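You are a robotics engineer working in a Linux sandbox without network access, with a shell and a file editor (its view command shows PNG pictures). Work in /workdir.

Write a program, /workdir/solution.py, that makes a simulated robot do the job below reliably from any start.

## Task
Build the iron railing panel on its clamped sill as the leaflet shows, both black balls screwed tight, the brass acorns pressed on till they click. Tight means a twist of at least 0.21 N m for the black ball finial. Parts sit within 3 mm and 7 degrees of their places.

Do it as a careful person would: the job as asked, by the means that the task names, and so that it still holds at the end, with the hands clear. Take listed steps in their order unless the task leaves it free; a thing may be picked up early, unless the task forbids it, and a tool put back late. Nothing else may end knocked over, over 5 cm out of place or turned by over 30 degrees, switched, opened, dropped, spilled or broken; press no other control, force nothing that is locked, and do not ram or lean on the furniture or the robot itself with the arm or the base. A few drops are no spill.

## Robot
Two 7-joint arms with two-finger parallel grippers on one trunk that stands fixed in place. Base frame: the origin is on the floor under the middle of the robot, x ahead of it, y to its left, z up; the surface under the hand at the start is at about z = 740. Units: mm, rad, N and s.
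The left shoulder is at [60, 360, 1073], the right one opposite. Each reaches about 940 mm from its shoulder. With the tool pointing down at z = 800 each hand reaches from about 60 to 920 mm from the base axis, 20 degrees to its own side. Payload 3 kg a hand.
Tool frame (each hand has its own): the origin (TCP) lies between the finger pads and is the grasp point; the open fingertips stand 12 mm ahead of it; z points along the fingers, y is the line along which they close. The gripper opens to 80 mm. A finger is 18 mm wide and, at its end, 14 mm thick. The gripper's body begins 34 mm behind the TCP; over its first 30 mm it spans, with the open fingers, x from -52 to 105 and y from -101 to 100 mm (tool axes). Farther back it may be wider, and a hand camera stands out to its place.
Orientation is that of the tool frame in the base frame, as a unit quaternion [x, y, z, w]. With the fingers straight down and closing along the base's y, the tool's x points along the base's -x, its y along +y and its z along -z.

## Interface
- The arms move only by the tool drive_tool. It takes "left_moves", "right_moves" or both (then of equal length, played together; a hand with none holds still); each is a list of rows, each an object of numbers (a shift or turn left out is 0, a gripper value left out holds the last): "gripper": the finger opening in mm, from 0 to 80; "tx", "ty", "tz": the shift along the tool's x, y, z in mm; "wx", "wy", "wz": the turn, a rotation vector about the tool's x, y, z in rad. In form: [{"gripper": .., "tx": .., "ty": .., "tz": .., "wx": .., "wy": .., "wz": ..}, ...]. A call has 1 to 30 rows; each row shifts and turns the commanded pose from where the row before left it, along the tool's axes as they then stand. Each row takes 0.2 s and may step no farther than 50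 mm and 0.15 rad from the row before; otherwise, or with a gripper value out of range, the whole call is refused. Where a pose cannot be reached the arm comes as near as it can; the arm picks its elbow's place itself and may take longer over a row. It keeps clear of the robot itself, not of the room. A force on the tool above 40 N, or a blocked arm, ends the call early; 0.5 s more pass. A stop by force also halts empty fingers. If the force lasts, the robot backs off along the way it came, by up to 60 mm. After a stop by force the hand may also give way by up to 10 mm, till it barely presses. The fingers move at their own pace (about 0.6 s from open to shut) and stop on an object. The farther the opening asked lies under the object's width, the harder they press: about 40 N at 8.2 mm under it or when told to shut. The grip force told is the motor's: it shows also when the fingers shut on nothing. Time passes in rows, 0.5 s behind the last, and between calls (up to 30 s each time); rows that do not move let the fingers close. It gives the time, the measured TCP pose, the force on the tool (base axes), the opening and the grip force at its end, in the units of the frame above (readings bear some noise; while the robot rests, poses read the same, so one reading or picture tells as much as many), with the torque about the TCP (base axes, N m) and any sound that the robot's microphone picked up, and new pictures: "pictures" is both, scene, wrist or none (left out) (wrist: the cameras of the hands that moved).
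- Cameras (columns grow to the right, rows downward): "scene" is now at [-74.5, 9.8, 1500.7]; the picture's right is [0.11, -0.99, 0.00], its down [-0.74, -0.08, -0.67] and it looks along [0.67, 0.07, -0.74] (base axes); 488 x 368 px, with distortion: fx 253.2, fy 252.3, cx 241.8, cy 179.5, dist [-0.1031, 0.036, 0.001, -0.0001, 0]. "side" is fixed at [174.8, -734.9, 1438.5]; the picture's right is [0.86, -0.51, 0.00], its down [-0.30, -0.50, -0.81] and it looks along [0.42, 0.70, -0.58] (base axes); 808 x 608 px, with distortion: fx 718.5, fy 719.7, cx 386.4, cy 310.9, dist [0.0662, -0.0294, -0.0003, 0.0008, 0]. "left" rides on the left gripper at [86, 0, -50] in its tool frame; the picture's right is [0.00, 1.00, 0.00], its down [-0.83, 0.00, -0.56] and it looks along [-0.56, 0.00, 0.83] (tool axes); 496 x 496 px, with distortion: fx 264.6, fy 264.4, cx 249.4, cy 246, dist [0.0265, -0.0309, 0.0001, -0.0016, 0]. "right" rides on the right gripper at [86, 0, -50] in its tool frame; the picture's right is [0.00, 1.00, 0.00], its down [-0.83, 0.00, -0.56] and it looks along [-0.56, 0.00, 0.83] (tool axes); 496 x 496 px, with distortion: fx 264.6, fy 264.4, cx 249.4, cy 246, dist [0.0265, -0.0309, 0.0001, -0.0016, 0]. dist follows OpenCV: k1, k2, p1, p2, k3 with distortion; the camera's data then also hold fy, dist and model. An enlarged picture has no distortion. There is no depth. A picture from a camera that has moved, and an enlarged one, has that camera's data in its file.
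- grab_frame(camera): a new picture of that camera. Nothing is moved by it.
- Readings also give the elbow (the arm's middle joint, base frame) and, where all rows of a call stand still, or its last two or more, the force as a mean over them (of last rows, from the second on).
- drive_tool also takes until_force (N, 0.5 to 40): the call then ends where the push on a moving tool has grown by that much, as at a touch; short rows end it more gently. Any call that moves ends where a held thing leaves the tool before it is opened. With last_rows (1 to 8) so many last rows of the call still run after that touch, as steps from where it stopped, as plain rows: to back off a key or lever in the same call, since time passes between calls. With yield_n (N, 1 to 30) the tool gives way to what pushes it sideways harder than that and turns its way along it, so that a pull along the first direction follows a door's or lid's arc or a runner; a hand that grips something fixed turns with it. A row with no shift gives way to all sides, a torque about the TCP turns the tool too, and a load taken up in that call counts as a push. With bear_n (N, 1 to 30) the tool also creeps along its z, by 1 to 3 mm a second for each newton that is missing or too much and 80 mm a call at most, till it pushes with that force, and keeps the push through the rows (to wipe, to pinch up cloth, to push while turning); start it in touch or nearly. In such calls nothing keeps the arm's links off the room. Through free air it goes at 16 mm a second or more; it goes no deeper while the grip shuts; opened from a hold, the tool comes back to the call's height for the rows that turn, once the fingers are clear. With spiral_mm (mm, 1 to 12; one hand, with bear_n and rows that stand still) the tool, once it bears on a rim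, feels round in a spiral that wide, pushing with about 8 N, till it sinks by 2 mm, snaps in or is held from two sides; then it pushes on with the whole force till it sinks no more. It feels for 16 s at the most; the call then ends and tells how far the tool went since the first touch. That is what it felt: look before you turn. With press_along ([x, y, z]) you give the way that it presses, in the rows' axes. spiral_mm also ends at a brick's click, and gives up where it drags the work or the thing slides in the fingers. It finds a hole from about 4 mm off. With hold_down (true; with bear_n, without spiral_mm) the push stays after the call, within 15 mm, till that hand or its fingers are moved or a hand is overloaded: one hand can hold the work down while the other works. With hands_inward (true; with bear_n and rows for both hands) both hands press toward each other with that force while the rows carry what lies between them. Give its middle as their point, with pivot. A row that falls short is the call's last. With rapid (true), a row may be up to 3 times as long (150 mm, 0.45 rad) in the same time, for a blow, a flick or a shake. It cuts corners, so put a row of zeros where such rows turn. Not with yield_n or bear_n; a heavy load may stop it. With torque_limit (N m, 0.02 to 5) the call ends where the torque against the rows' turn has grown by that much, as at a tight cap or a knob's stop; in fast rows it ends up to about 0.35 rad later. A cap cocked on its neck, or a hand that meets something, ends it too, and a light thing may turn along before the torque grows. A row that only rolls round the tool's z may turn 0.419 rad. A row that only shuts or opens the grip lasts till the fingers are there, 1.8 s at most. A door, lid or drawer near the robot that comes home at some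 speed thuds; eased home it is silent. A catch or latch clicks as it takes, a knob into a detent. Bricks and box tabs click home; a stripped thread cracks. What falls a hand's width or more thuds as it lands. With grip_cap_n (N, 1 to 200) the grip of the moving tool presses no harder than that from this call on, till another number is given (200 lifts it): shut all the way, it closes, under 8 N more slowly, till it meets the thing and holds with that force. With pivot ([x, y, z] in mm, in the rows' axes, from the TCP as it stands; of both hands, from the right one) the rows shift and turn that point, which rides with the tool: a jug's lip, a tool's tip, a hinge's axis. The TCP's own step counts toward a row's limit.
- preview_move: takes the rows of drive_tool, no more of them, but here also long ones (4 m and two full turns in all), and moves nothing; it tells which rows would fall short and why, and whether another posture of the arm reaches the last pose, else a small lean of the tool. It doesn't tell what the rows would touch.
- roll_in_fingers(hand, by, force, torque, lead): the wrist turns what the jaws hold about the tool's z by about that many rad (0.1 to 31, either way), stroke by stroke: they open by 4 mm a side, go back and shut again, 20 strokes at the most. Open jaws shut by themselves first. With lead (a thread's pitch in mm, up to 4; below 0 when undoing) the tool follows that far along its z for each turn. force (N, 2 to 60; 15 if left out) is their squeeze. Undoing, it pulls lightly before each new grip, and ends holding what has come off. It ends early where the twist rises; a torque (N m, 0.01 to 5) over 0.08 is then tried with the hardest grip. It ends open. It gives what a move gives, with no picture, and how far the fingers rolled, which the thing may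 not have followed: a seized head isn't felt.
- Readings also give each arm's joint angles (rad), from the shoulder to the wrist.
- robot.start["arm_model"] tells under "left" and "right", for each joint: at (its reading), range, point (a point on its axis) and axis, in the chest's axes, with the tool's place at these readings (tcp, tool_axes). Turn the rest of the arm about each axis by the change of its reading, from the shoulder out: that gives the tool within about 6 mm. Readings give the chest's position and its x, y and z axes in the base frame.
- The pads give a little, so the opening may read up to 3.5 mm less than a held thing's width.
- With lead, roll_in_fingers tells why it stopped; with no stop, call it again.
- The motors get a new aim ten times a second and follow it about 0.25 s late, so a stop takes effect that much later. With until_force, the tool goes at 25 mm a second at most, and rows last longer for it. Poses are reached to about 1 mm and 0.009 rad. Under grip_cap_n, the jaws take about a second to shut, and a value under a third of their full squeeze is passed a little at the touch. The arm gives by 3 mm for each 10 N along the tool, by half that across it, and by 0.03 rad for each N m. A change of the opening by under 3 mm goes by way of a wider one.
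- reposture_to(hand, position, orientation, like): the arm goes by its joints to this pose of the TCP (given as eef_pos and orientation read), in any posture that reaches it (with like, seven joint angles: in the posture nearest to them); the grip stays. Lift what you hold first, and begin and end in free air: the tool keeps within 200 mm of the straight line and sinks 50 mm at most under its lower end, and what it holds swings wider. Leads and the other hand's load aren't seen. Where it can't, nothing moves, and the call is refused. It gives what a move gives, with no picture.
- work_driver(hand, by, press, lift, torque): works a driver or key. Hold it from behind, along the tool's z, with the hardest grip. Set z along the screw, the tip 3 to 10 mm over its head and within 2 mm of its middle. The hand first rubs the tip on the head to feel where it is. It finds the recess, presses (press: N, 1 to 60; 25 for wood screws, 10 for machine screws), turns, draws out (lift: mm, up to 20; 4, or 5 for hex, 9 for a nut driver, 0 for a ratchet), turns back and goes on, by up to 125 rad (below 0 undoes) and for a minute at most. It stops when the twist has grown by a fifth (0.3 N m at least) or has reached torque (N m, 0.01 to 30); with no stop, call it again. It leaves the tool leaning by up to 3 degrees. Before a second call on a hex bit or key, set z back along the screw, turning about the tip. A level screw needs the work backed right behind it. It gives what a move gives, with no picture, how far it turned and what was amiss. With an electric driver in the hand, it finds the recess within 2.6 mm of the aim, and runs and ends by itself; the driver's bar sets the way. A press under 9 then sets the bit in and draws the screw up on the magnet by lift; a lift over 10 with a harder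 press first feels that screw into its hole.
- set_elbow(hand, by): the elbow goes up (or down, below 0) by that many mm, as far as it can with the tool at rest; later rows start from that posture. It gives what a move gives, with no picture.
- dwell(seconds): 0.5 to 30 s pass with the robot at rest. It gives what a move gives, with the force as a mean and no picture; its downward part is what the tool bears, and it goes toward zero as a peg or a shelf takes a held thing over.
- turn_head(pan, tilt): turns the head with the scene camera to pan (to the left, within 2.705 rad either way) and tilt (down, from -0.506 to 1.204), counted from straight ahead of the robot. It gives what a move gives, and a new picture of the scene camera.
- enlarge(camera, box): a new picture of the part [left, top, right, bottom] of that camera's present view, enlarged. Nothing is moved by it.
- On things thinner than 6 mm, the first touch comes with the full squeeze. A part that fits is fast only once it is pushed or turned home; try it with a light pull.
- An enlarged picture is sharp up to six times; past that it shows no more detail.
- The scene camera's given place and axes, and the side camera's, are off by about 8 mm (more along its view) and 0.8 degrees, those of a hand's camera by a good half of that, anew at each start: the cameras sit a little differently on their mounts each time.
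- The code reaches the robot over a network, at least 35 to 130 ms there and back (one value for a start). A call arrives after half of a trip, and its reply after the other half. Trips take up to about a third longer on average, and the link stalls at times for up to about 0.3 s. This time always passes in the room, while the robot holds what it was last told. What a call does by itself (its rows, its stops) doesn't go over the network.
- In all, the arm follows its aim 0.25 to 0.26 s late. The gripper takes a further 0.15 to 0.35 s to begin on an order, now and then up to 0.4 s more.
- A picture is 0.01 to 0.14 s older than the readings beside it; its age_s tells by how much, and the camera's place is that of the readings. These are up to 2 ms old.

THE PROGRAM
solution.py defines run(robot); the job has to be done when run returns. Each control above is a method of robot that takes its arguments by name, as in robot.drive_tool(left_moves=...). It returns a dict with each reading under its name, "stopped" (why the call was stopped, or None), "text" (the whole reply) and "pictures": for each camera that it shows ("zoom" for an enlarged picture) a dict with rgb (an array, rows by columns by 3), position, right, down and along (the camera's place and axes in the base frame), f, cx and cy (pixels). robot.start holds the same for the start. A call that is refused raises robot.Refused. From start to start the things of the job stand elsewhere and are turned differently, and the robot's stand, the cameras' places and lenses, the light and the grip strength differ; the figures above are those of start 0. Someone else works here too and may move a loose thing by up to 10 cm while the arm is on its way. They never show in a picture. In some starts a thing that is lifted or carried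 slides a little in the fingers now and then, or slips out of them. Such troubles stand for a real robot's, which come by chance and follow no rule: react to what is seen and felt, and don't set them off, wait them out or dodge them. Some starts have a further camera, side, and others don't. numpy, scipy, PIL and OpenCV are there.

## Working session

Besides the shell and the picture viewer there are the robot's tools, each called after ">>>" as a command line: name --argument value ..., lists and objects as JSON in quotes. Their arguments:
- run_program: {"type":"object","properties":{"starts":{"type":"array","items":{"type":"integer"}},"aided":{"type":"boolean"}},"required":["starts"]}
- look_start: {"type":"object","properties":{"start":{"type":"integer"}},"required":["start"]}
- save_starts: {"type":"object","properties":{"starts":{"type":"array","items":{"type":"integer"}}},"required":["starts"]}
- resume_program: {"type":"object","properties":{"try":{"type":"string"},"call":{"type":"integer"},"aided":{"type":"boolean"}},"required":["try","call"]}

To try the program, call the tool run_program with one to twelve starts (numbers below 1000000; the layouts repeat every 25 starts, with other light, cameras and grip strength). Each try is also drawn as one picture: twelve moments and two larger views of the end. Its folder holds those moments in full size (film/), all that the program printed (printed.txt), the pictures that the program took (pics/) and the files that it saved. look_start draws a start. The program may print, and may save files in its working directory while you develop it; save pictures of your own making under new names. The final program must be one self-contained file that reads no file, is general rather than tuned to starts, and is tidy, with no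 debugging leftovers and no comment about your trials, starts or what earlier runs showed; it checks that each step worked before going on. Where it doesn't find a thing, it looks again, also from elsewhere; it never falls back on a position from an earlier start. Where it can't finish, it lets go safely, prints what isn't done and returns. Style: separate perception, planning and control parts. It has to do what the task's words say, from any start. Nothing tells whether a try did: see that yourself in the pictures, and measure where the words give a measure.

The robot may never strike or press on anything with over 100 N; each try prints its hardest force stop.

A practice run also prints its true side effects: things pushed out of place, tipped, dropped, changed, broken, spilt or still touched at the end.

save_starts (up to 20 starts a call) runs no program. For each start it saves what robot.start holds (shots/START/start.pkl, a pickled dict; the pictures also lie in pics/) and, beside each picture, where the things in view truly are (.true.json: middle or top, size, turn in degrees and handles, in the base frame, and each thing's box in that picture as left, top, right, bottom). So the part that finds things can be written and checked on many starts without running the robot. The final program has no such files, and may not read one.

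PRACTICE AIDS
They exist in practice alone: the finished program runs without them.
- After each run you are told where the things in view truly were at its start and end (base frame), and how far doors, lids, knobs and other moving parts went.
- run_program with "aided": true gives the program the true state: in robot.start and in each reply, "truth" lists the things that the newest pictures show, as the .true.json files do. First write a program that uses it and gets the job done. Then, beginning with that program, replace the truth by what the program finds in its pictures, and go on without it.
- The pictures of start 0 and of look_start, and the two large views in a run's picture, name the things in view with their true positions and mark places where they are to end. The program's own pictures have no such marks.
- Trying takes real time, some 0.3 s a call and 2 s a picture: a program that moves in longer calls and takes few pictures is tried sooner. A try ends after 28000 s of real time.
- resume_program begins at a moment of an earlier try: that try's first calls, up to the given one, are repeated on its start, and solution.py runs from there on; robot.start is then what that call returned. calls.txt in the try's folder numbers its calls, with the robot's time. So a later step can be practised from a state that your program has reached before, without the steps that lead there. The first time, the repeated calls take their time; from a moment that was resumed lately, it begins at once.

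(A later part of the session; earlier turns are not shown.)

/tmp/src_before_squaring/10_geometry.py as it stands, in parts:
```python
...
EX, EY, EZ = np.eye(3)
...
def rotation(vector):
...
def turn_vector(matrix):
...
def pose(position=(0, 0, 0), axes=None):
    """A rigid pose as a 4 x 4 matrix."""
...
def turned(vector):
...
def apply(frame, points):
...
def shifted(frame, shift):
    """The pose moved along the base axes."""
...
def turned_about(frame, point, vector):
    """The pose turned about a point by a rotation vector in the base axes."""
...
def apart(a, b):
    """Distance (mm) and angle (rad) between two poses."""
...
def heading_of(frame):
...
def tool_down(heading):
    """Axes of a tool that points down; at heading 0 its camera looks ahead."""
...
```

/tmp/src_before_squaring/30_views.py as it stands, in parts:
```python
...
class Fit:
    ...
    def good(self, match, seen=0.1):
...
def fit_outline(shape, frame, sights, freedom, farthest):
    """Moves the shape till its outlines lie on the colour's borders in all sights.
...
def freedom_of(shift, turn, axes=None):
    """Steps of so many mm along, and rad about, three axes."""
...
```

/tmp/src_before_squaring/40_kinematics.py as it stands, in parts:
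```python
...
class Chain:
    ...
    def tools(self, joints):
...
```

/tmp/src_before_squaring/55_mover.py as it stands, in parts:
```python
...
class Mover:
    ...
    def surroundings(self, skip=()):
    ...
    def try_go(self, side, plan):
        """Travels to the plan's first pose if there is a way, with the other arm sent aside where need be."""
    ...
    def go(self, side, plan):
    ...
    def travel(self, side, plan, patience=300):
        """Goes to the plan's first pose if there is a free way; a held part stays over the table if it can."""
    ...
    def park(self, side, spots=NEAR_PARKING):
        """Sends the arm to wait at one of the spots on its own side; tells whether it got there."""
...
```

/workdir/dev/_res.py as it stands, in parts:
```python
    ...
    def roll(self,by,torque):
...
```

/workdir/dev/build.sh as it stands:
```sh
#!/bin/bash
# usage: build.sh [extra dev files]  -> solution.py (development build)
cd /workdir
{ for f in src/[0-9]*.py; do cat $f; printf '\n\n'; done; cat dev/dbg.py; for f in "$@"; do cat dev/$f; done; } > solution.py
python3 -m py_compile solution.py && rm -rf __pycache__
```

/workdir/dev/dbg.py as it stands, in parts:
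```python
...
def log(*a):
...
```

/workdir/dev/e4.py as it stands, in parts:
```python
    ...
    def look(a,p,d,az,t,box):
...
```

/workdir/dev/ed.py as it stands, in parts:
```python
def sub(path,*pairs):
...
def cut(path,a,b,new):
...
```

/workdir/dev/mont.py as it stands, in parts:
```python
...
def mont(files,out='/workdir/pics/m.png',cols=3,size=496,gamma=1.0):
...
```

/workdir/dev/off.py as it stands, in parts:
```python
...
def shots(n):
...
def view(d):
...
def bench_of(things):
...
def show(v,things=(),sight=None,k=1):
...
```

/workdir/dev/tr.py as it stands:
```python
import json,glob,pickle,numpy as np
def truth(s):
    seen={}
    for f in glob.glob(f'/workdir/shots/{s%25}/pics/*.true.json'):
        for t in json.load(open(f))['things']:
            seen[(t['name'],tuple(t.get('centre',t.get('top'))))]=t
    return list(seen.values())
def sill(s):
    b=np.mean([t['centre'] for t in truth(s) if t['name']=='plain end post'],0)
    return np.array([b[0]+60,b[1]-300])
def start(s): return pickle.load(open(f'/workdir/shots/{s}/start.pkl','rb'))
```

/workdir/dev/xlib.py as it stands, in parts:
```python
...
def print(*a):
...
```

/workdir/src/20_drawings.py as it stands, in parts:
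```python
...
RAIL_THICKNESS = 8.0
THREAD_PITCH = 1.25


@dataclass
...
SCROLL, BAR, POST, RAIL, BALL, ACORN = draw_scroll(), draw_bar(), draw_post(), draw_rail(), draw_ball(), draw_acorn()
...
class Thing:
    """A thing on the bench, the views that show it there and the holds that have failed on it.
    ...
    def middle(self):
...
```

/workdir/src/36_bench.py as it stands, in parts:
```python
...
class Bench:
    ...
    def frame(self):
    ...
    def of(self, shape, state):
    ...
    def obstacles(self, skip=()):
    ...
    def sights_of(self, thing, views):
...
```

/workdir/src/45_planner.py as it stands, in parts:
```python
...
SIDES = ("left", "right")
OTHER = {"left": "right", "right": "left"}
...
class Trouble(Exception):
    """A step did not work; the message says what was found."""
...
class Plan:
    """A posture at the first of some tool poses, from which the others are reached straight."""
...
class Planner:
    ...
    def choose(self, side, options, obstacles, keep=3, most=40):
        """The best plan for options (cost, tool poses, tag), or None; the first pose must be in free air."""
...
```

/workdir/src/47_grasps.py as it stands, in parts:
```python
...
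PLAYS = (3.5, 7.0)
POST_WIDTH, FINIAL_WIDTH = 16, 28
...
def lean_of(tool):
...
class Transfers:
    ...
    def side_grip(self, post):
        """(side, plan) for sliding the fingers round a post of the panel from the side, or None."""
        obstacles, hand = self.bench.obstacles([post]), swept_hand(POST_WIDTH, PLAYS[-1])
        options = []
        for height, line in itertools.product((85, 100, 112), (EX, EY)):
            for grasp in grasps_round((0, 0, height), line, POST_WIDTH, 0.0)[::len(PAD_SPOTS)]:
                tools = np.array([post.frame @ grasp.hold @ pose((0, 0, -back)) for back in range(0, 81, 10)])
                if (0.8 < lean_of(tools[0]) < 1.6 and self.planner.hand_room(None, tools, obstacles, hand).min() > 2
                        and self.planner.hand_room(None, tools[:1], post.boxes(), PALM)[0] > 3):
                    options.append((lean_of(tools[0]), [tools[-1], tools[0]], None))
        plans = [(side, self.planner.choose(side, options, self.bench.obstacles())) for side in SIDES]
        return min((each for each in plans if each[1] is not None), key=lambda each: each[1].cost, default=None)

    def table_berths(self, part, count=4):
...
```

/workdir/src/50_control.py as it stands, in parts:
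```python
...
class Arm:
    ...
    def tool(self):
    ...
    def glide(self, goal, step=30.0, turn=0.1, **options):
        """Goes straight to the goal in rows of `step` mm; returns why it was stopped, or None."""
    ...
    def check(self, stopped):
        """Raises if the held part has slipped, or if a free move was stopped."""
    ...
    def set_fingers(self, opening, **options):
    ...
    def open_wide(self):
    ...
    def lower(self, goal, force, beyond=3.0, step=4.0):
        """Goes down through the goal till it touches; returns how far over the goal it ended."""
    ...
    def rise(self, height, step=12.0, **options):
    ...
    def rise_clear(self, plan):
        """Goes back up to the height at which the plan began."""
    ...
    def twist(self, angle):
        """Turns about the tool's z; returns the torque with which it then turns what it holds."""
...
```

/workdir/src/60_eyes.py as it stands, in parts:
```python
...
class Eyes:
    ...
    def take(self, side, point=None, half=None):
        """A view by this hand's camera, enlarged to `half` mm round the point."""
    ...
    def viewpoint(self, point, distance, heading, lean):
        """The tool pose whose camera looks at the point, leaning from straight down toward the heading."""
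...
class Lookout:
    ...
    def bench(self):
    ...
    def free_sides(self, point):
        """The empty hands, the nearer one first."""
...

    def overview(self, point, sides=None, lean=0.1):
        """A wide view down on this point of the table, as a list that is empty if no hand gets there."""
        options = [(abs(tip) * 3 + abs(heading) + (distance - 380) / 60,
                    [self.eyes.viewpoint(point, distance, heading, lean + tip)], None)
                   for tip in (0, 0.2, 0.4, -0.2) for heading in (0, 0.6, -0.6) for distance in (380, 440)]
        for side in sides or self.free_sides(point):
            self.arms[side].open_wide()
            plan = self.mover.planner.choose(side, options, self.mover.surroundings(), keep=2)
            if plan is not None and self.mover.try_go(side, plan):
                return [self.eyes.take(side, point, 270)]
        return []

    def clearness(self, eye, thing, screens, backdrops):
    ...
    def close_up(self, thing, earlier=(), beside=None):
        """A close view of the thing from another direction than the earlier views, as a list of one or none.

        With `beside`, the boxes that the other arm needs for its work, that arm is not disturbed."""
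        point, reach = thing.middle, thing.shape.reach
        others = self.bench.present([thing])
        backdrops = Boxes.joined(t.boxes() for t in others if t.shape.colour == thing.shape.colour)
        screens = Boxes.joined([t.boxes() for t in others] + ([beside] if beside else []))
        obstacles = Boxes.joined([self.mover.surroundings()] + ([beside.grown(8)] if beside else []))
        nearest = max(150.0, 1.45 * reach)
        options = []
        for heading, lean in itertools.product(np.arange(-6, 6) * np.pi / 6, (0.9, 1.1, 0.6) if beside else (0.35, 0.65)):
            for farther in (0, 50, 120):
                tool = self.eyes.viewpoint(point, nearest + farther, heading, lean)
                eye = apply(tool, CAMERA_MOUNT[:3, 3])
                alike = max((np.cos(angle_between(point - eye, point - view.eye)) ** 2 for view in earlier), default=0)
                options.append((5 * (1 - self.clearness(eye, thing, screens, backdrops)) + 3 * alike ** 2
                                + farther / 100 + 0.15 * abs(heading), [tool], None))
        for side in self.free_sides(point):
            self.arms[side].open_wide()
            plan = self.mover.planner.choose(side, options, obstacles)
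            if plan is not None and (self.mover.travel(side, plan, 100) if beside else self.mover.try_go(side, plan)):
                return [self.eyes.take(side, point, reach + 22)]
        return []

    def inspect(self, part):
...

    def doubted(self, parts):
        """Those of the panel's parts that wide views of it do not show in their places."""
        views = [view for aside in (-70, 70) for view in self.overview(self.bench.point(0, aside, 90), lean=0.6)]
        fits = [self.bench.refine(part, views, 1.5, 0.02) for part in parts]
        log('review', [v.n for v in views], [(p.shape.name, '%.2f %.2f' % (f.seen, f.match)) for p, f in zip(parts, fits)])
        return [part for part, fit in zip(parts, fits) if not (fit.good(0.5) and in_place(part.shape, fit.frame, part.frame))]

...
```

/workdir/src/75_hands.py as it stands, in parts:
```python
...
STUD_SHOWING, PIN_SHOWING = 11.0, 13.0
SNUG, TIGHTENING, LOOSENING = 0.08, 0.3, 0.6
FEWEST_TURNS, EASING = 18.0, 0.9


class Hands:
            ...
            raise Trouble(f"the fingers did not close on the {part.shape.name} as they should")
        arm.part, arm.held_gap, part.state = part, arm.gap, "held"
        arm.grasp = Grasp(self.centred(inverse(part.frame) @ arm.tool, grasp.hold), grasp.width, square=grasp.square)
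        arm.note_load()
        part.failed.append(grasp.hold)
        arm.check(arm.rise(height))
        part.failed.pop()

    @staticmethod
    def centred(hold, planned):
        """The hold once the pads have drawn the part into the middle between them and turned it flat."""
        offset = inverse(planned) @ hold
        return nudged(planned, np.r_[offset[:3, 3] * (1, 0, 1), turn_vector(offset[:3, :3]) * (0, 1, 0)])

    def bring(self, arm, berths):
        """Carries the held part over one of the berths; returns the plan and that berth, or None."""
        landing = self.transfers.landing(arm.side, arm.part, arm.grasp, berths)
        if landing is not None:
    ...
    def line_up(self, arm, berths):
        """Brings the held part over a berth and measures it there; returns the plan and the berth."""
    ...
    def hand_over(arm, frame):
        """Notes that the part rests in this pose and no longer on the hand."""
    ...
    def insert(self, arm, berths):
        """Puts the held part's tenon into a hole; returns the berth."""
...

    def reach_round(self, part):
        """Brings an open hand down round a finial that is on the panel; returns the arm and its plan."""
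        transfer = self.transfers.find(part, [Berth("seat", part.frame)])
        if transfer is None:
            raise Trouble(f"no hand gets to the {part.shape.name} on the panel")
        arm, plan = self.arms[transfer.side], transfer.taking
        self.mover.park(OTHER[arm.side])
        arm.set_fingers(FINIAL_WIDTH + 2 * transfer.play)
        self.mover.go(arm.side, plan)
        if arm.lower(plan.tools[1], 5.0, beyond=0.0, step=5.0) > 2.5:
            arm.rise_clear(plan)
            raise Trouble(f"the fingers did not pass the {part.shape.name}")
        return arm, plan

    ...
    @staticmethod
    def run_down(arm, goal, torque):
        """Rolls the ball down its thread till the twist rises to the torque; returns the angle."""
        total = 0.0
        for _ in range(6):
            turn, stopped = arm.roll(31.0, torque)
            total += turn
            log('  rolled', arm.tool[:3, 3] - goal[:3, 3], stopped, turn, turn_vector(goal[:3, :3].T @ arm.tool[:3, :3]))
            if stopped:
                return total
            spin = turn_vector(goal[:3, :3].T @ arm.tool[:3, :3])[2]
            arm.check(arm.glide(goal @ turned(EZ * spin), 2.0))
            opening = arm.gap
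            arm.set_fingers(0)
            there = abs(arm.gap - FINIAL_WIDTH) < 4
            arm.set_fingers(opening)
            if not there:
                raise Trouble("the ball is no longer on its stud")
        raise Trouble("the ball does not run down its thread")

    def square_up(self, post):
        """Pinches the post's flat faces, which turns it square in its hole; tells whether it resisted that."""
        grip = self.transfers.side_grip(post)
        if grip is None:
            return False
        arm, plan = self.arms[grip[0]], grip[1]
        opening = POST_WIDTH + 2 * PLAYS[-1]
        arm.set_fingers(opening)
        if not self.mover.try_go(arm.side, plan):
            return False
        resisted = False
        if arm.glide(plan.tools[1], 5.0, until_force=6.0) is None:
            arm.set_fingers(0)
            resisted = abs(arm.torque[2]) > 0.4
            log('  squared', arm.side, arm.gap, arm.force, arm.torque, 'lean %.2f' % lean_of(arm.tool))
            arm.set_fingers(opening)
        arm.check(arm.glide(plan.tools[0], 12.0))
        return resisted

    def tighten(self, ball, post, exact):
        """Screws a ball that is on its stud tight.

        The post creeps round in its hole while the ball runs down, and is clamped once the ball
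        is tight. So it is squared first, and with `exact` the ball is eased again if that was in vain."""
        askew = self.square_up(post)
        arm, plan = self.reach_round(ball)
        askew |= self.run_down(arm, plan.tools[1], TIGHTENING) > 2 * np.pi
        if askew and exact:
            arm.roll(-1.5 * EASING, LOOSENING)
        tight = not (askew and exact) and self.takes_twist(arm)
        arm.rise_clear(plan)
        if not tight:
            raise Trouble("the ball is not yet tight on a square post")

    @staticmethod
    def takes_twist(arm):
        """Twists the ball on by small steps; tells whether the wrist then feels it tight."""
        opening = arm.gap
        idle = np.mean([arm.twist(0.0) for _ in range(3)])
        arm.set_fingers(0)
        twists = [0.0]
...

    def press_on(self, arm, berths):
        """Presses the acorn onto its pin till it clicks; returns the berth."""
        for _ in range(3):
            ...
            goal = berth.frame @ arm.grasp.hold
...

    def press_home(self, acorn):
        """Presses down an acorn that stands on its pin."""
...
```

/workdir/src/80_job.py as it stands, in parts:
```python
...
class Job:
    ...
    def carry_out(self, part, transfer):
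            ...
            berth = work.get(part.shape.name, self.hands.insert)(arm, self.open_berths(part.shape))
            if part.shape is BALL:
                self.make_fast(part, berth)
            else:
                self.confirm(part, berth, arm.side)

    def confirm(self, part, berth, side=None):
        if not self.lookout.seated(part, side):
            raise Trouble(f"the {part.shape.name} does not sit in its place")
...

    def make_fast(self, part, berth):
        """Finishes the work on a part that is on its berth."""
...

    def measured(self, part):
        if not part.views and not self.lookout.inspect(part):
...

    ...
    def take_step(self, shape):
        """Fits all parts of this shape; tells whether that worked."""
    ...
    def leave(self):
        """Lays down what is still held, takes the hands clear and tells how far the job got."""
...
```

```bash
cd /workdir; grep -n "roll_in" runs/018_start4/calls.txt; grep "roll_in" runs/018_start4/trace.txt | cut -c1-240
```

```text
604:604 1064.7 s roll_in_fingers
609:609 1133.6 s roll_in_fingers
614:614 1189.4 s roll_in_fingers
616:616 1196.7 s roll_in_fingers
632:632 1254.7 s roll_in_fingers
678:678 1380.5 s roll_in_fingers
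683:683 1445.1 s roll_in_fingers
688:688 1497.0 s roll_in_fingers
690:690 1504.1 s roll_in_fingers
706:706 1548.0 s roll_in_fingers
604 261/102.8 1064.7 roll_in_fingers {'hand': 'left', 'by': 31.0, 'force': 20.0, 'torque': 0.08, 'lead': 1.25} ['fingers rolled: 16.406', 'strokes: 8', [564.9, -230.2, 943.2], [0.0, 0.2, -0.4], 44.4, 0.1]
608 341/74.2 1133.6 roll_in_fingers {'hand': 'left', 'by': 31.0, 'force': 20.0, 'torque': 0.08, 'lead': 1.25} ['fingers rolled: 17.802', 'strokes: 7', [565.3, -230.3, 935.7], [-0.1, 1.0, -0.2], 44.6, 0.1]
612 423/76.1 1189.4 roll_in_fingers {'hand': 'left', 'by': 31.0, 'force': 20.0, 'torque': 0.08, 'lead': 1.25} ['fingers rolled: 3.56', 'strokes: 7', 'stopped: the twist at the wrist rose to the torque asked for', [564.9, -230.3, 938.1], [0.
613 437/12.8 1196.7 roll_in_fingers {'hand': 'left', 'by': -0.9, 'force': 20.0, 'torque': 0.6, 'lead': -1.25} ['fingers rolled: -0.908', 'strokes: 1', [564.8, -230.4, 938.3], [0.0, 0.2, 0.4], 44.6, 0.1]
628 512/43.5 1254.7 roll_in_fingers {'hand': 'right', 'by': 31.0, 'force': 20.0, 'torque': 0.3, 'lead': 1.25} ['fingers rolled: 3.037', 'strokes: 4', 'stopped: the twist at the wrist rose to the torque asked for', [562.7, -230.5, 939.1], [1
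673 668/85.9 1380.5 roll_in_fingers {'hand': 'left', 'by': 31.0, 'force': 20.0, 'torque': 0.08, 'lead': 1.25} ['fingers rolled: 16.249', 'strokes: 8', [564.3, 69.9, 943.8], [-0.4, 0.7, 0.5], 44.3, 0.0]
677 761/87.9 1445.1 roll_in_fingers {'hand': 'left', 'by': 31.0, 'force': 20.0, 'torque': 0.08, 'lead': 1.25} ['fingers rolled: 12.584', 'strokes: 7', [564.4, 70.4, 935.4], [0.4, 0.1, -0.5], 44.7, 0.0]
681 850/82.3 1497.0 roll_in_fingers {'hand': 'left', 'by': 31.0, 'force': 20.0, 'torque': 0.08, 'lead': 1.25} ['fingers rolled: 8.587', 'strokes: 5', 'stopped: the twist at the wrist rose to the torque asked for', [564.2, 69.9, 937.9], [-0.
682 864/13.2 1504.1 roll_in_fingers {'hand': 'left', 'by': -0.9, 'force': 20.0, 'torque': 0.6, 'lead': -1.25} ['fingers rolled: -0.908', 'strokes: 1', [564.4, 70.3, 938.0], [-0.4, 0.7, 0.8], 44.8, 0.0]
697 917/27.3 1548.0 roll_in_fingers {'hand': 'left', 'by': 31.0, 'force': 20.0, 'torque': 0.3, 'lead': 1.25} ['fingers rolled: 2.164', 'strokes: 3', 'stopped: the twist at the wrist rose to the torque asked for', [564.6, 69.9, 939.3], [0.0,
```

```bash
cd /workdir; cat > dev/b3.py <<'E'
def truth(job,tag,arm=None):
    t=[]
    for cam in ('scene','right','left'):
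        t=job.rig.robot.grab_frame(camera=cam).get('truth') or []
        t=[(x['name'][:5],x['centre'],x['yaw'],x['tilt']) for x in t if ('post' in x['name'] or 'ball' in x['name']) and x['centre'][1]>0 and x['centre'][2]>800]
        if len(t)==2: break
    log(tag,t,*((arm.force,arm.torque,arm.gap) if arm else ()))
def body(job):
    for a in job.arms.values(): a.aim=a.tool
    seat=[s for s in job.seats if s.shape is BALL][1]
    ball=job.bench.of(BALL,'loose')[0]
    ball.frame,ball.state,seat.part=seat.frame,'fitted',ball
    post=[s for s in job.seats if s.shape is POST][1].part
    L=job.arms['left'];top=L.aim
    log(L.limb.joints)
    L.rise(60);up=Plan(0,L.limb.joints,[L.aim,top])
    truth(job,'begin')
    job.lookout.close_up(post,job.lookout.close_up(post))
    side,plan=job.transfers.side_grip(post);arm=job.arms[side]
    arm.set_fingers(30)
    job.mover.go(side,plan)
    arm.check(arm.glide(plan.tools[1],10,until_force=10))
    arm.set_fingers(0);truth(job,'gripped',arm)
    for a in (0.0,0.015):
        arm.glide(turned_about(plan.tools[1],post.frame[:3,3],EZ*a),turn=0.02);truth(job,'turned %.2f'%a,arm)
    arm.set_fingers(30);truth(job,'opened',arm)
    arm.glide(plan.tools[0],15)
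    job.lookout.close_up(post,job.lookout.close_up(post))
    L.set_fingers(44.5);job.mover.go('left',up);L.glide(top,10,until_force=10)
    truth(job,'top')
    L.set_fingers(0);truth(job,'shut',L)
    for k in range(20):
        t=L.twist(0.025);truth(job,'twist %.2f'%t)
        if t>0.35: break
    L.set_fingers(44);L.rise(60)
    truth(job,'end')
    job.lookout.close_up(post,job.lookout.close_up(post))
E
python3 dev/res.py 18 4 646 b3.py
```

```text
(no output)
```

>>> resume_program --try "018_start4" --call 688 --aided true

```text
start 4: the program ran to its end; ended at 1583 s after 75 calls; force stops 0; side effects: none; picture: runs/019_start4/film.png
truly, at the start (base frame, mm): twisted bar middle [605.0, 315.0, 835.0], turned -90.0 degrees; twisted bar middle [605.0, 255.0, 835.0], turned -90.0 degrees; twisted bar middle [605.0, 195.0, 835.0], turned -90.0 degrees; plain end post middle [505.0, 285.0, 834.0], turned -90.0 degrees; plain end post middle [505.0, 225.0, 834.0], turned -90.0 degrees; heart scroll middle [528.0, -223.0, 767.0], turned 68.0 degrees; heart scroll middle [471.0, -354.0, 748.0], turned -129.0 degrees; heart scroll middle [371.0, -271.0, 748.0], turned -177.0 degrees; heart scroll middle [683.0, -308.0, 748.0], turned 9.0 degrees; punched top rail middle [406.0, 2.0, 755.0], turned -94.0 degrees; black ball finial middle [645.0, 51.0, 759.0], turned -9.0 degrees; black ball finial middle [404.0, 333.0, 759.0], turned 57.0 degrees; brass acorn finial middle [517.0, -28.0, 761.0], turned -33.0 degrees; brass acorn finial middle [432.0, -517.0, 761.0], turned -34.0 degrees; brass acorn finial middle [473.0, -448.0, 761.0], turned -5.0 degrees; leaflet middle [862.0, -161.0, 873.0], turned -91.0 degrees
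truly, at the end (base frame, mm): twisted bar middle [565.0, -5.0, 836.0], turned -90.0 degrees; twisted bar middle [565.0, -80.0, 836.0], turned -90.0 degrees; twisted bar middle [565.0, -155.0, 836.0], turned -91.0 degrees; plain end post middle [565.0, -229.0, 835.0], turned -90.0 degrees; plain end post middle [565.0, 70.0, 835.0], turned -96.0 degrees; heart scroll middle [565.0, 32.0, 793.0], turned -91.0 degrees; heart scroll middle [565.0, -192.0, 793.0], turned -90.0 degrees; heart scroll middle [565.0, -117.0, 793.0], turned -90.0 degrees; heart scroll middle [565.0, -42.0, 793.0], turned 89.0 degrees; punched top rail middle [566.0, -80.0, 908.0], turned -90.0 degrees; black ball finial middle [565.0, -229.0, 931.0], turned -44.0 degrees; black ball finial middle [565.0, 70.0, 931.0], turned 44.0 degrees; brass acorn finial middle [800.0, 294.0, 761.0], turned -25.0 degrees; brass acorn finial middle [432.0, -517.0, 761.0], turned -34.0 degrees; brass acorn finial middle [473.0, -448.0, 761.0], turned -5.0 degrees; leaflet middle [862.0, -161.0, 873.0], turned -91.0 degrees
```

```bash
cd /workdir; cat runs/019_start4/out.txt | cut -c1-330
```

```text
[-0.16  0.35  0.71  2.08 -0.3   0.81 -2.45]
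begin [('plain', [565.0, 70.0, 835.0], -97.0, 0), ('black', [565.0, 70.0, 931.0], 55.0, 0)]
gripped [('plain', [565.0, 70.0, 835.0], -97.0, 0), ('black', [564.0, 70.0, 931.0], 55.0, 0)] [1.3 1.2 0.1] [-0.03 -0.04 -0.29] 16.9
turned 0.00 [('plain', [565.0, 70.0, 835.0], -97.0, 0), ('black', [564.0, 70.0, 931.0], 55.0, 0)] [1.8 0.3 0.1] [ 0.01 -0.06 -0.3 ] 16.9
turned 0.01 [('plain', [565.0, 70.0, 835.0], -97.0, 0), ('black', [564.0, 70.0, 931.0], 55.0, 0)] [ 2.6 -0.1 -0.1] [ 0.   -0.05 -0.51] 16.9
opened [('plain', [565.0, 70.0, 835.0], -96.0, 0), ('black', [564.0, 70.0, 931.0], 55.0, 0)] [-0.3 -0.7  1.3] [-0.03 -0.03 -0.02] 30.1
top [('plain', [565.0, 70.0, 835.0], -96.0, 0), ('black', [564.0, 70.0, 931.0], 55.0, 0)]
shut [('plain', [565.0, 70.0, 835.0], -96.0, 0), ('black', [564.0, 70.0, 931.0], 55.0, 0)] [ 1.  -2.3 -0.6] [ 0.03  0.02 -0.03] 28.5
twist 0.15 [('plain', [565.0, 70.0, 835.0], -96.0, 0), ('black', [564.0, 70.0, 931.0], 54.0, 0)]
twist 0.16 [('plain', [565.0, 70.0, 835.0], -96.0, 0), ('black', [564.0, 70.0, 931.0], 53.0, 0)]
twist 0.18 [('plain', [564.0, 70.0, 835.0], -96.0, 0), ('black', [564.0, 70.0, 931.0], 51.0, 0)]
twist 0.20 [('plain', [565.0, 70.0, 835.0], -96.0, 0), ('black', [564.0, 70.0, 931.0], 50.0, 0)]
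twist 0.23 [('plain', [565.0, 70.0, 835.0], -96.0, 0), ('black', [564.0, 70.0, 931.0], 49.0, 0)]
twist 0.26 [('plain', [565.0, 70.0, 835.0], -96.0, 0), ('black', [564.0, 70.0, 931.0], 47.0, 0)]
twist 0.29 [('plain', [565.0, 70.0, 835.0], -96.0, 0), ('black', [564.0, 70.0, 931.0], 46.0, 0)]
twist 0.35 [('plain', [565.0, 70.0, 835.0], -96.0, 0), ('black', [564.0, 70.0, 931.0], 45.0, 0)]
twist 0.40 [('plain', [565.0, 70.0, 835.0], -96.0, 0), ('black', [564.0, 70.0, 931.0], 44.0, 0)]
end [('plain', [565.0, 70.0, 835.0], -96.0, 0), ('black', [565.0, 70.0, 931.0], 44.0, 0)]
time 847.3336579799652 3.225888236
```

```bash
cd /workdir; cat dev/off.py; cat dev/t23.py | head -40
```

```text
import glob,pickle,sys,time,types
sys.path.insert(0,'/workdir/dev')
exec(compile('\n\n'.join(open(f).read() for f in sorted(glob.glob('/workdir/src/[0-9]*.py'))),'SRC','exec'),globals())
open('/tmp/SRC.py','w').write('\n\n'.join(open(f).read() for f in sorted(glob.glob('/workdir/src/[0-9]*.py'))))
import tr
from mont import mont
from PIL import Image
np.set_printoptions(precision=2,suppress=True,linewidth=170)
log=print
SHAPES={s.name:s for s in (SCROLL,BAR,POST,RAIL,BALL,ACORN,LEAFLET,RACK,BLOCK,BATTEN,SILL)}
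def rundir(n): return glob.glob(f'/workdir/runs/{n:03d}_*')[0] if isinstance(n,int) else '/workdir/runs/%03d_start%d'%n
def shots(n):
    out=[]
    with open(rundir(n)+'/shots.pkl','rb') as f:
        while True:
            try: out.append(pickle.load(f))
            except EOFError: return out
def view(d):
    p=dict(d['picture']);p['rgb']=cv2.imdecode(p['rgb'],cv2.IMREAD_COLOR)
    v=picture_view(p,d['frame'],d['white'],tuple(Boxes(*x) for x in d['robot']));v.rgb=p['rgb'];v.n=d['n'];return v
def bench_of(things):
    b=Bench(things[0][1]);b.things+= [Thing(SHAPES[n],f,s) for n,f,s in things[1:]];return b
def show(v,things=(),sight=None,k=1):
    im=(np.clip(v.image*(.72,.62,.48),0,1)**.75*255).astype('uint8')
    if sight is not None: im[~sight.open]=(im[~sight.open]*.5+(0,0,90)).astype('uint8')
    im=cv2.resize(im,None,fx=k,fy=k,interpolation=cv2.INTER_CUBIC)
    for t in things:
        p,_=outline(v,t.shape,t.frame)
        if len(p):
            for u in (v.project(apply(t.frame,p))+.5)*k-.5:
                if 0<=u[0]<im.shape[1]-1 and 0<=u[1]<im.shape[0]-1: im[int(round(u[1])),int(round(u[0]))]=(0,255,0)
    return im
from off import *
from t6 import Fake
def state_job(run,st,call):
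    with open(rundir((run,st))+'/states.pkl','rb') as f:
        while True:
            d=pickle.load(f)
            if d['call']==call: break
    S=[s for s in shots((run,st)) if s['call']<=call][-1]
    r=Fake();r.start=tr.start(st%25);r.start['arm_model']=d['arm_model'];job=Job(r)
    b=job.mover.bench=bench_of(d['things']);job.mover.unseen=Boxes.spanning([]);job.set_up(b)
    for s,k in zip(job.seats,d['seats']): s.part=None if k is None else b.things[k]
    for side,a in job.arms.items():
        a.limb.joints=S['joints'][side];a.limb.tool=S['tools'][side]
        aim,k,g,gap=d['arms'][side]
        if k: a.part=b.things[k];a.grasp=Grasp(g[0],g[1],square=g[2]);a.note_load();a.part.frame=a.limb.tool@inverse(g[0])
    return job
if __name__=='__main__':
    job=state_job(13,18,533);b=job.bench;arm=job.arms['left'];p=arm.part
    for t in b.things: print(t.shape.name,t.state,b.local(t.middle).round(),end='; ')
    for spots in job.transfers.table_berths(p,10):
        bs=job.resting_berths(p,spots,True)
        L=job.transfers.landings(p.shape,[(0.,arm.grasp)],bs,b.obstacles([p]))
        print(b.local(spots[0].frame[:3,3]),heading_of(spots[0].frame),spots[0].cost,len(L),job.transfers.landing('left',p,arm.grasp,bs) is not None)
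```

```bash
cd /workdir/dev; cat > t27.py <<'E'
from off import *
S=shots(19);V=[view(s) for s in S];b=bench_of(S[0]['things'])
post=max(b.of(POST,'fitted'),key=lambda t:t.middle[1])
print(heading_of(post.frame),heading_of(b.frame))
ims=[]
for k in range(0,len(V),2):
    vs=V[k:k+2];sg=b.sights_of(post,vs)
    for start in (0,-0.1,0.1):
        fit=fit_outline(POST,post.frame@turned(EZ*start),sg,freedom_of((1.5,1.5,.5),(.01,.01,.1)),3.0)
        print(k,[round(np.degrees(np.arctan2(*(post.middle-v.eye)[1::-1]))) for v in vs],'%.2f %.2f'%(fit.seen,fit.match),np.degrees(turn_vector(fit.frame[:3,:3]@post.frame[:3,:3].T)),fit.frame[:3,3]-post.frame[:3,3])
    ims+=[show(v,[Thing(POST,fit.frame)],s) for v,s in zip(vs,sg)]
mont(ims[:4])
E
python3 t27.py; cat mont.py
```

```text
-0.0007304527936084779 -0.0007304527936084779
0 [-30, -150] 0.54 1.00 [ 0.1   0.01 -5.25] [0.21 0.03 0.  ]
0 [-30, -150] 0.55 1.00 [ 0.11 -0.04 -5.92] [0.32 0.06 0.  ]
0 [-30, -150] 0.54 1.00 [ 0.07  0.07 -4.57] [ 0.1  -0.01  0.  ]
2 [-30, -150] 0.54 1.00 [ 0.07  0.   -4.13] [ 0.2  -0.15  0.  ]
2 [-30, -150] 0.54 1.00 [ 0.08 -0.04 -4.69] [ 0.29 -0.14  0.  ]
2 [-30, -150] 0.54 1.00 [ 0.06  0.05 -3.5 ] [ 0.11 -0.17  0.  ]
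4 [-30, -150] 0.54 1.00 [ 0.06  0.01 -4.76] [-0.11 -0.1   0.  ]
4 [-30, -150] 0.55 1.00 [ 0.07 -0.03 -5.29] [-0.02 -0.08  0.  ]
4 [-30, -150] 0.54 1.00 [ 0.05  0.05 -4.18] [-0.2  -0.12  0.  ]
import sys,glob,numpy as np
from PIL import Image, ImageDraw
def mont(files,out='/workdir/pics/m.png',cols=3,size=496,gamma=1.0):
    n=len(files);rows=(n+cols-1)//cols
    W=Image.new('RGB',(cols*size,rows*size))
    for i,f in enumerate(files):
        im=Image.open(f).convert('RGB') if isinstance(f,str) else Image.fromarray(f)
        if gamma!=1: im=Image.fromarray((255*(np.array(im)/255.)**gamma).astype('uint8'))
        k=size/max(im.size); im=im.resize((int(im.size[0]*k),int(im.size[1]*k)),Image.LANCZOS)
        ImageDraw.Draw(im).text((3,3),f.split('/')[-1] if isinstance(f,str) else str(i),fill='yellow')
        W.paste(im,((i%cols)*size,(i//cols)*size))
    W.save(out)
if __name__=='__main__':
    mont(sys.argv[4:],cols=int(sys.argv[1]),size=int(sys.argv[2]),gamma=float(sys.argv[3]))
```

View /workdir/pics/m.png

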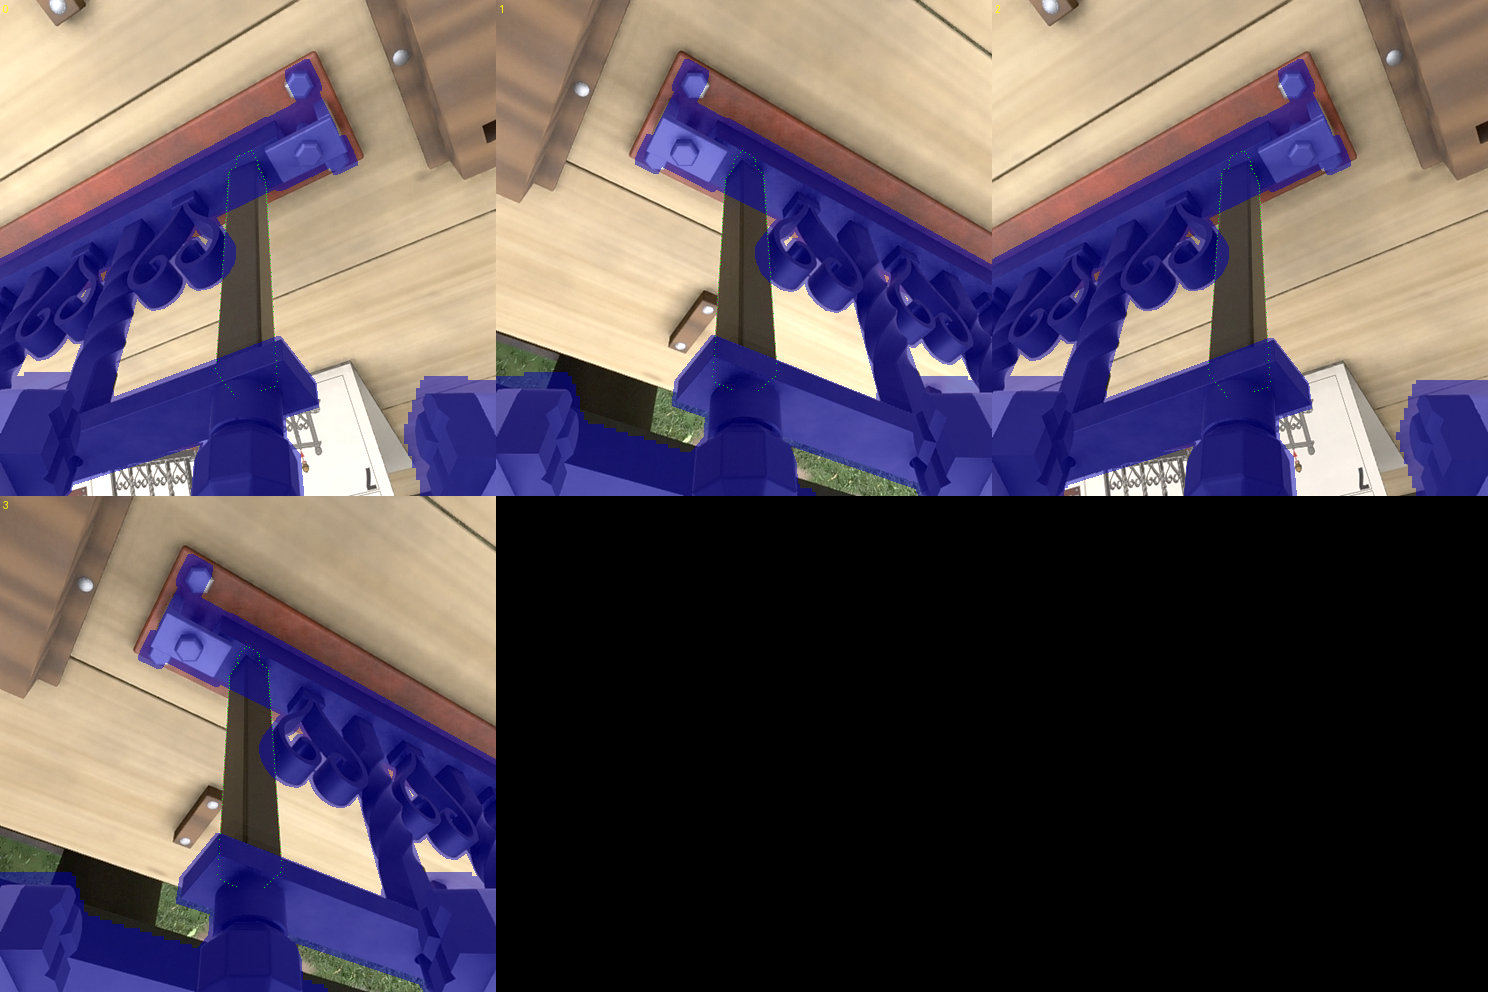

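```bash
cd /workdir; cat > /tmp/e.py <<'E'
import sys; sys.path.insert(0,'/workdir/dev')
from ed import *
sub('60_eyes.py',
('''    def doubted(self, parts):''','''    def turn_of(self, post):
        """By how much a post of the panel stands turned in its hole, or None if that cannot be seen.

        It is seen from both sides of a face's normal, where the width of its outline tells most."""
        point, views = apply(post.frame, (0, 0, 90)), []
        for askew in (-0.36, 0.36):
            options = [(abs(lean - 0.9) + distance / 100 + 2 * behind, [self.eyes.viewpoint(
                point, distance, heading_of(self.bench.frame) + np.pi * behind + askew, lean)], None)
                for lean in (0.9, 0.7, 0.55) for distance in (160, 210, 270) for behind in (0, 1)]
            views += self.look(point, 50, options, self.mover.surroundings())
        fit = fit_outline(POST, post.frame, self.bench.sights_of(post, views), freedom_of(1.5, (0.01, 0.01, 0.25)), 3.0)
        log('post turn', [v.n for v in views], '%.2f %.2f' % (fit.seen, fit.match), np.degrees(turn_vector(fit.frame[:3, :3] @ post.frame[:3, :3].T)))
        if len(views) < 2 or not fit.good(0.7):
            return None
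        return float(np.clip(turn_vector(fit.frame[:3, :3] @ post.frame[:3, :3].T)[2], -TENON_PLAY, TENON_PLAY))

    def doubted(self, parts):'''),
('''        for side in self.free_sides(point):
            self.arms[side].open_wide()
            plan = self.mover.planner.choose(side, options, obstacles)
            if plan is not None and (self.mover.travel(side, plan, 100) if beside else self.mover.try_go(side, plan)):
                return [self.eyes.take(side, point, reach + 22)]
        return []
''','''        return self.look(point, reach + 22, options, obstacles, gently=bool(beside))
'''),
('''    def overview(self, point, sides=None, lean=0.1):''','''    def look(self, point, half, options, obstacles, sides=None, gently=False):
        """A view of the point from the best of the options, as a list that is empty if no hand gets there.

        `gently` leaves the other arm where it is."""
        for side in sides or self.free_sides(point):
            self.arms[side].open_wide()
            plan = self.mover.planner.choose(side, options, obstacles)
            if plan is not None and (self.mover.travel(side, plan, 100) if gently else self.mover.try_go(side, plan)):
                return [self.eyes.take(side, point, half)]
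        return []

    def overview(self, point, sides=None, lean=0.1):'''),
('''        """A wide view down on this point of the table, as a list that is empty if no hand gets there."""''',
'''        """A wide view down on this point, as a list of one or none."""'''),
('''        for side in sides or self.free_sides(point):
            self.arms[side].open_wide()
            plan = self.mover.planner.choose(side, options, self.mover.surroundings(), keep=2)
            if plan is not None and self.mover.try_go(side, plan):
                return [self.eyes.take(side, point, 270)]
        return []
''','''        return self.look(point, 270, options, self.mover.surroundings(), sides)
'''))
sub('20_drawings.py',("THREAD_PITCH = 1.25\n","THREAD_PITCH = 1.25\nTENON_PLAY = 0.125\n"))
sub('47_grasps.py',
('''        plans = [(side, self.planner.choose(side, options, self.bench.obstacles())) for side in SIDES]
        return min((each for each in plans if each[1] is not None), key=lambda each: each[1].cost, default=None)
''','''        return self.either_hand(options)

    def top_grip(self, finial, turn):
        """(side, plan) for coming down round a finial on the panel and turning it by this angle, or None."""
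        tools = [finial.frame @ pose((0, 0, 26), tool_down(k * np.pi / 4)) for k in range(8)]
        return self.either_hand([(0.0, [shifted(tool, EZ * 56), tool, tool @ turned(EZ * turn)], None) for tool in tools], 8)

    def either_hand(self, options, keep=3):
        plans = [(side, self.planner.choose(side, options, self.bench.obstacles(), keep)) for side in SIDES]
        return min((each for each in plans if each[1] is not None), key=lambda each: each[1].cost, default=None)
'''))
cut('75_hands.py','    def reach_round(self','    @staticmethod\n    def run_down','''    def reach_round(self, part, turn=0.0):
        """Brings an open hand down round a finial on the panel, with room to turn it; returns the arm and its plan."""
        grip = self.transfers.top_grip(part, turn)
        if grip is None:
            raise Trouble(f"no hand gets to the {part.shape.name} on the panel")
        arm, plan = self.arms[grip[0]], grip[1]
        self.mover.park(OTHER[arm.side])
        arm.set_fingers(FINIAL_WIDTH + 2 * PLAYS[-1])
        self.mover.go(arm.side, plan)
        if arm.lower(plan.tools[1], 5.0, beyond=0.0, step=5.0) > 2.5:
            arm.rise_clear(plan)
            raise Trouble(f"the fingers did not pass the {part.shape.name}")
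        return arm, plan

    def screw_on(self, arm, berths):
        """Sets the ball on its stud and runs it down to just short of snug; returns the berth."""
        ball = arm.part
        for _ in range(3):
            plan, berth = self.line_up(arm, berths)
            self.mover.park(OTHER[arm.side])
            goal = berth.frame @ arm.grasp.hold
            short = arm.lower(goal, 4.0, step=2.0)
            log('ball short %.1f' % short, arm.force, arm.torque, arm.tool[:3, 3] - goal[:3, 3])
            if short < STUD_SHOWING - 1.0:
                self.hand_over(arm, berth.frame)
                turn = self.run_down(arm, goal)
                if turn < SHORTEST_RUN:
                    arm.roll(-turn - np.pi, LOOSENING)
                    self.run_down(arm, goal)
                self.ease(arm, ball, plan)
                return berth
            arm.rise_clear(plan)
        raise Trouble("the ball did not go onto its stud")

    def screw_afresh(self, ball):
        """Brings a ball that is anywhere on its stud to just short of snug."""
        arm, plan = self.reach_round(ball)
        self.run_down(arm, plan.tools[1])
        self.ease(arm, ball, plan)

    @staticmethod
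    def ease(arm, ball, plan):
        """Turns the ball back off the rail, notes how its flats then stand, and rises."""
        arm.roll(-EASING, LOOSENING)
        ball.frame = pose(ball.frame[:3, 3], rotation(EZ * heading_of(arm.tool)))
        arm.rise_clear(plan)

''')
sub('75_hands.py',
('''    def run_down(arm, goal, torque):
        """Rolls the ball down its thread till the twist rises to the torque; returns the angle."""''',
'''    def run_down(arm, goal):
        """Rolls the ball down its thread till it is snug; returns the angle."""'''),
("arm.roll(31.0, torque)","arm.roll(31.0, SNUG)"),
("SNUG, TIGHTENING, LOOSENING = 0.08, 0.3, 0.6\nFEWEST_TURNS, EASING = 18.0, 0.9\n","SNUG, TIGHT, LOOSENING = 0.15, 0.3, 0.7\nSHORTEST_RUN, EASING, LAST_TURN = 18.0, 0.9, 1.7\n"))
cut('75_hands.py','    def square_up(self','    def press_on(self','''    def square_up(self, post):
        """Pinches the post's flat faces, which turns it square in its hole; tells whether a hand got to it."""
        grip = self.transfers.side_grip(post)
        if grip is None:
            return False
        arm, plan = self.arms[grip[0]], grip[1]
        opening = POST_WIDTH + 2 * PLAYS[-1]
        arm.set_fingers(opening)
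        if not self.mover.try_go(arm.side, plan):
            return False
        reached = arm.glide(plan.tools[1], 5.0, until_force=6.0) is None
        if reached:
            arm.set_fingers(0)
            log('  squared', arm.side, arm.gap, arm.force, arm.torque, 'lean %.2f' % lean_of(arm.tool))
            arm.set_fingers(opening)
        arm.check(arm.glide(plan.tools[0], 12.0))
        return reached

    def tighten(self, ball, post):
        """Screws a ball that is just short of snug tight, with its post square in the hole.

        The post goes round with the ball as far as its tenon lets it, and is clamped once the
        ball is snug. So it is squared first, and pressed down on the sill through the last turn."""
        turn = self.lookout.turn_of(post)
        turn = -TENON_PLAY if turn is None else turn
        if abs(turn) > 0.03 and self.square_up(post):
            ball.frame = ball.frame @ turned(-EZ * turn)
        arm, plan = self.reach_round(ball, LAST_TURN)
        opening = arm.gap
        arm.set_fingers(0)
        tight = abs(arm.gap - FINIAL_WIDTH) < 4 and self.twist_tight(arm)
        arm.set_fingers(opening)
        arm.rise_clear(plan)
        if not tight:
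            raise Trouble("the ball did not come tight")

    @staticmethod
    def twist_tight(arm):
        """Turns the gripped ball snug under a push, then on by small steps; tells whether the wrist feels it tight."""
        grip = arm.aim
        idle = np.mean([arm.twist(0.0) for _ in range(3)])
        arm.rise(-4.0, 2.0)
        log('  pushing', arm.force, arm.gap, idle)
        arm.glide(arm.aim @ turned(EZ * (LAST_TURN - 0.4)), turn=0.045, torque_limit=SNUG)
        log('  snug', arm.force, arm.torque, apart(grip, arm.tool))
        arm.rise(grip[2, 3] - arm.aim[2, 3], 2.0)
        twists = [0.0]
        while np.mean(twists[-3:]) < TIGHT and len(twists) < 30:
            twists.append(arm.twist(0.02) - idle)
        log('  twists', arm.force, np.array(twists))
        return np.mean(twists[-3:]) >= TIGHT

''')
sub('80_job.py',
('''            if part.shape is BALL:
                self.make_fast(part, berth)
            else:
                self.confirm(part, berth, arm.side)

    def confirm(self, part, berth, side=None):
''','''            self.finish(part, berth, arm.side)

    def finish(self, part, berth, side=None):
        """Tightens a ball, and checks that the part sits as it should."""
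        if part.shape is BALL:
            post = min(self.bench.of(POST, "fitted"), key=lambda post: np.linalg.norm(post.middle - part.middle))
            self.hands.tighten(part, post)
            if self.setbacks < 4 and abs(self.lookout.turn_of(post) or 0.0) > 0.085:
                raise Trouble("the post has turned in its hole")
            side = None
'''),
("self.make_fast(part, berth)\n                    return","self.take_up(part, berth)\n                    return"))
cut('80_job.py','    def make_fast(self','    def measured(self','''    def take_up(self, part, berth):
        """Goes on with a part that is found on its berth."""
        part.frame, part.views = berth.frame, []
        if part.shape is BALL:
            self.hands.screw_afresh(part)
        elif part.shape is ACORN:
            self.hands.press_home(part)
        self.finish(part, berth)

''')
E
python3 /tmp/e.py; cat > dev/b3.py <<'E'
def truth(job,tag):
    t=[]
    for cam in ('scene','right','left'):
        t=job.rig.robot.grab_frame(camera=cam).get('truth') or []
        t=[(x['name'][:5],x['centre'],x['yaw'],x['tilt']) for x in t if ('post' in x['name'] or 'ball' in x['name']) and x['centre'][2]>800]
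        if len(t)>=4: break
    log('   TRUTH',tag,t)
def spy(job,cls,name):
    f=getattr(cls,name)
    def g(*a,**k):
        r=f(*a,**k);truth(job,name);return r
    setattr(cls,name,staticmethod(g) if isinstance(cls.__dict__[name],staticmethod) else g)
def body(job):
    for a in job.arms.values(): a.aim=a.tool
    seat=[s for s in job.seats if s.shape is BALL][1]
    ball=job.bench.of(BALL,'loose')[0]
    ball.frame=seat.frame;ball.views=[]
    job.arms['left'].rise(60)
    s0=[s for s in job.seats if s.shape is BALL][0]
    s0.part.state='loose';s0.part=None
    for n in ('ease','square_up','reach_round','twist_tight'): spy(job,Hands,n)
    job.take_step(BALL);truth(job,'balls')
    job.leave()
E
python3 dev/res.py 18 4 646 b3.py
```

```text
(no output)
```

>>> resume_program --try "018_start4" --call 688 --aided true

```text
start 4: the program ran to its end; ended at 1734 s after 149 calls; force stops 0; side effects: none; picture: runs/020_start4/film.png
truly, at the start (base frame, mm): twisted bar middle [605.0, 315.0, 835.0], turned -90.0 degrees; twisted bar middle [605.0, 255.0, 835.0], turned -90.0 degrees; twisted bar middle [605.0, 195.0, 835.0], turned -90.0 degrees; plain end post middle [505.0, 285.0, 834.0], turned -90.0 degrees; plain end post middle [505.0, 225.0, 834.0], turned -90.0 degrees; heart scroll middle [528.0, -223.0, 767.0], turned 68.0 degrees; heart scroll middle [471.0, -354.0, 748.0], turned -129.0 degrees; heart scroll middle [371.0, -271.0, 748.0], turned -177.0 degrees; heart scroll middle [683.0, -308.0, 748.0], turned 9.0 degrees; punched top rail middle [406.0, 2.0, 755.0], turned -94.0 degrees; black ball finial middle [645.0, 51.0, 759.0], turned -9.0 degrees; black ball finial middle [404.0, 333.0, 759.0], turned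 57.0 degrees; brass acorn finial middle [517.0, -28.0, 761.0], turned -33.0 degrees; brass acorn finial middle [432.0, -517.0, 761.0], turned -34.0 degrees; brass acorn finial middle [473.0, -448.0, 761.0], turned -5.0 degrees; leaflet middle [862.0, -161.0, 873.0], turned -91.0 degrees
truly, at the end (base frame, mm): twisted bar middle [565.0, -5.0, 836.0], turned -90.0 degrees; twisted bar middle [565.0, -80.0, 836.0], turned -90.0 degrees; twisted bar middle [565.0, -155.0, 836.0], turned -91.0 degrees; plain end post middle [565.0, -230.0, 835.0], turned -89.0 degrees; plain end post middle [565.0, 70.0, 835.0], turned -91.0 degrees; heart scroll middle [565.0, 32.0, 793.0], turned -91.0 degrees; heart scroll middle [565.0, -192.0, 793.0], turned -90.0 degrees; heart scroll middle [565.0, -117.0, 793.0], turned -90.0 degrees; heart scroll middle [565.0, -42.0, 793.0], turned 89.0 degrees; punched top rail middle [566.0, -80.0, 908.0], turned -90.0 degrees; black ball finial middle [565.0, -230.0, 931.0], turned -42.0 degrees; black ball finial middle [565.0, 70.0, 931.0], turned 50.0 degrees; brass acorn finial middle [800.0, 294.0, 761.0], turned -25.0 degrees; brass acorn finial middle [432.0, -517.0, 761.0], turned -34.0 degrees; brass acorn finial middle [473.0, -448.0, 761.0], turned -5.0 degrees
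Not done: 3 x acorn not fitted.
```

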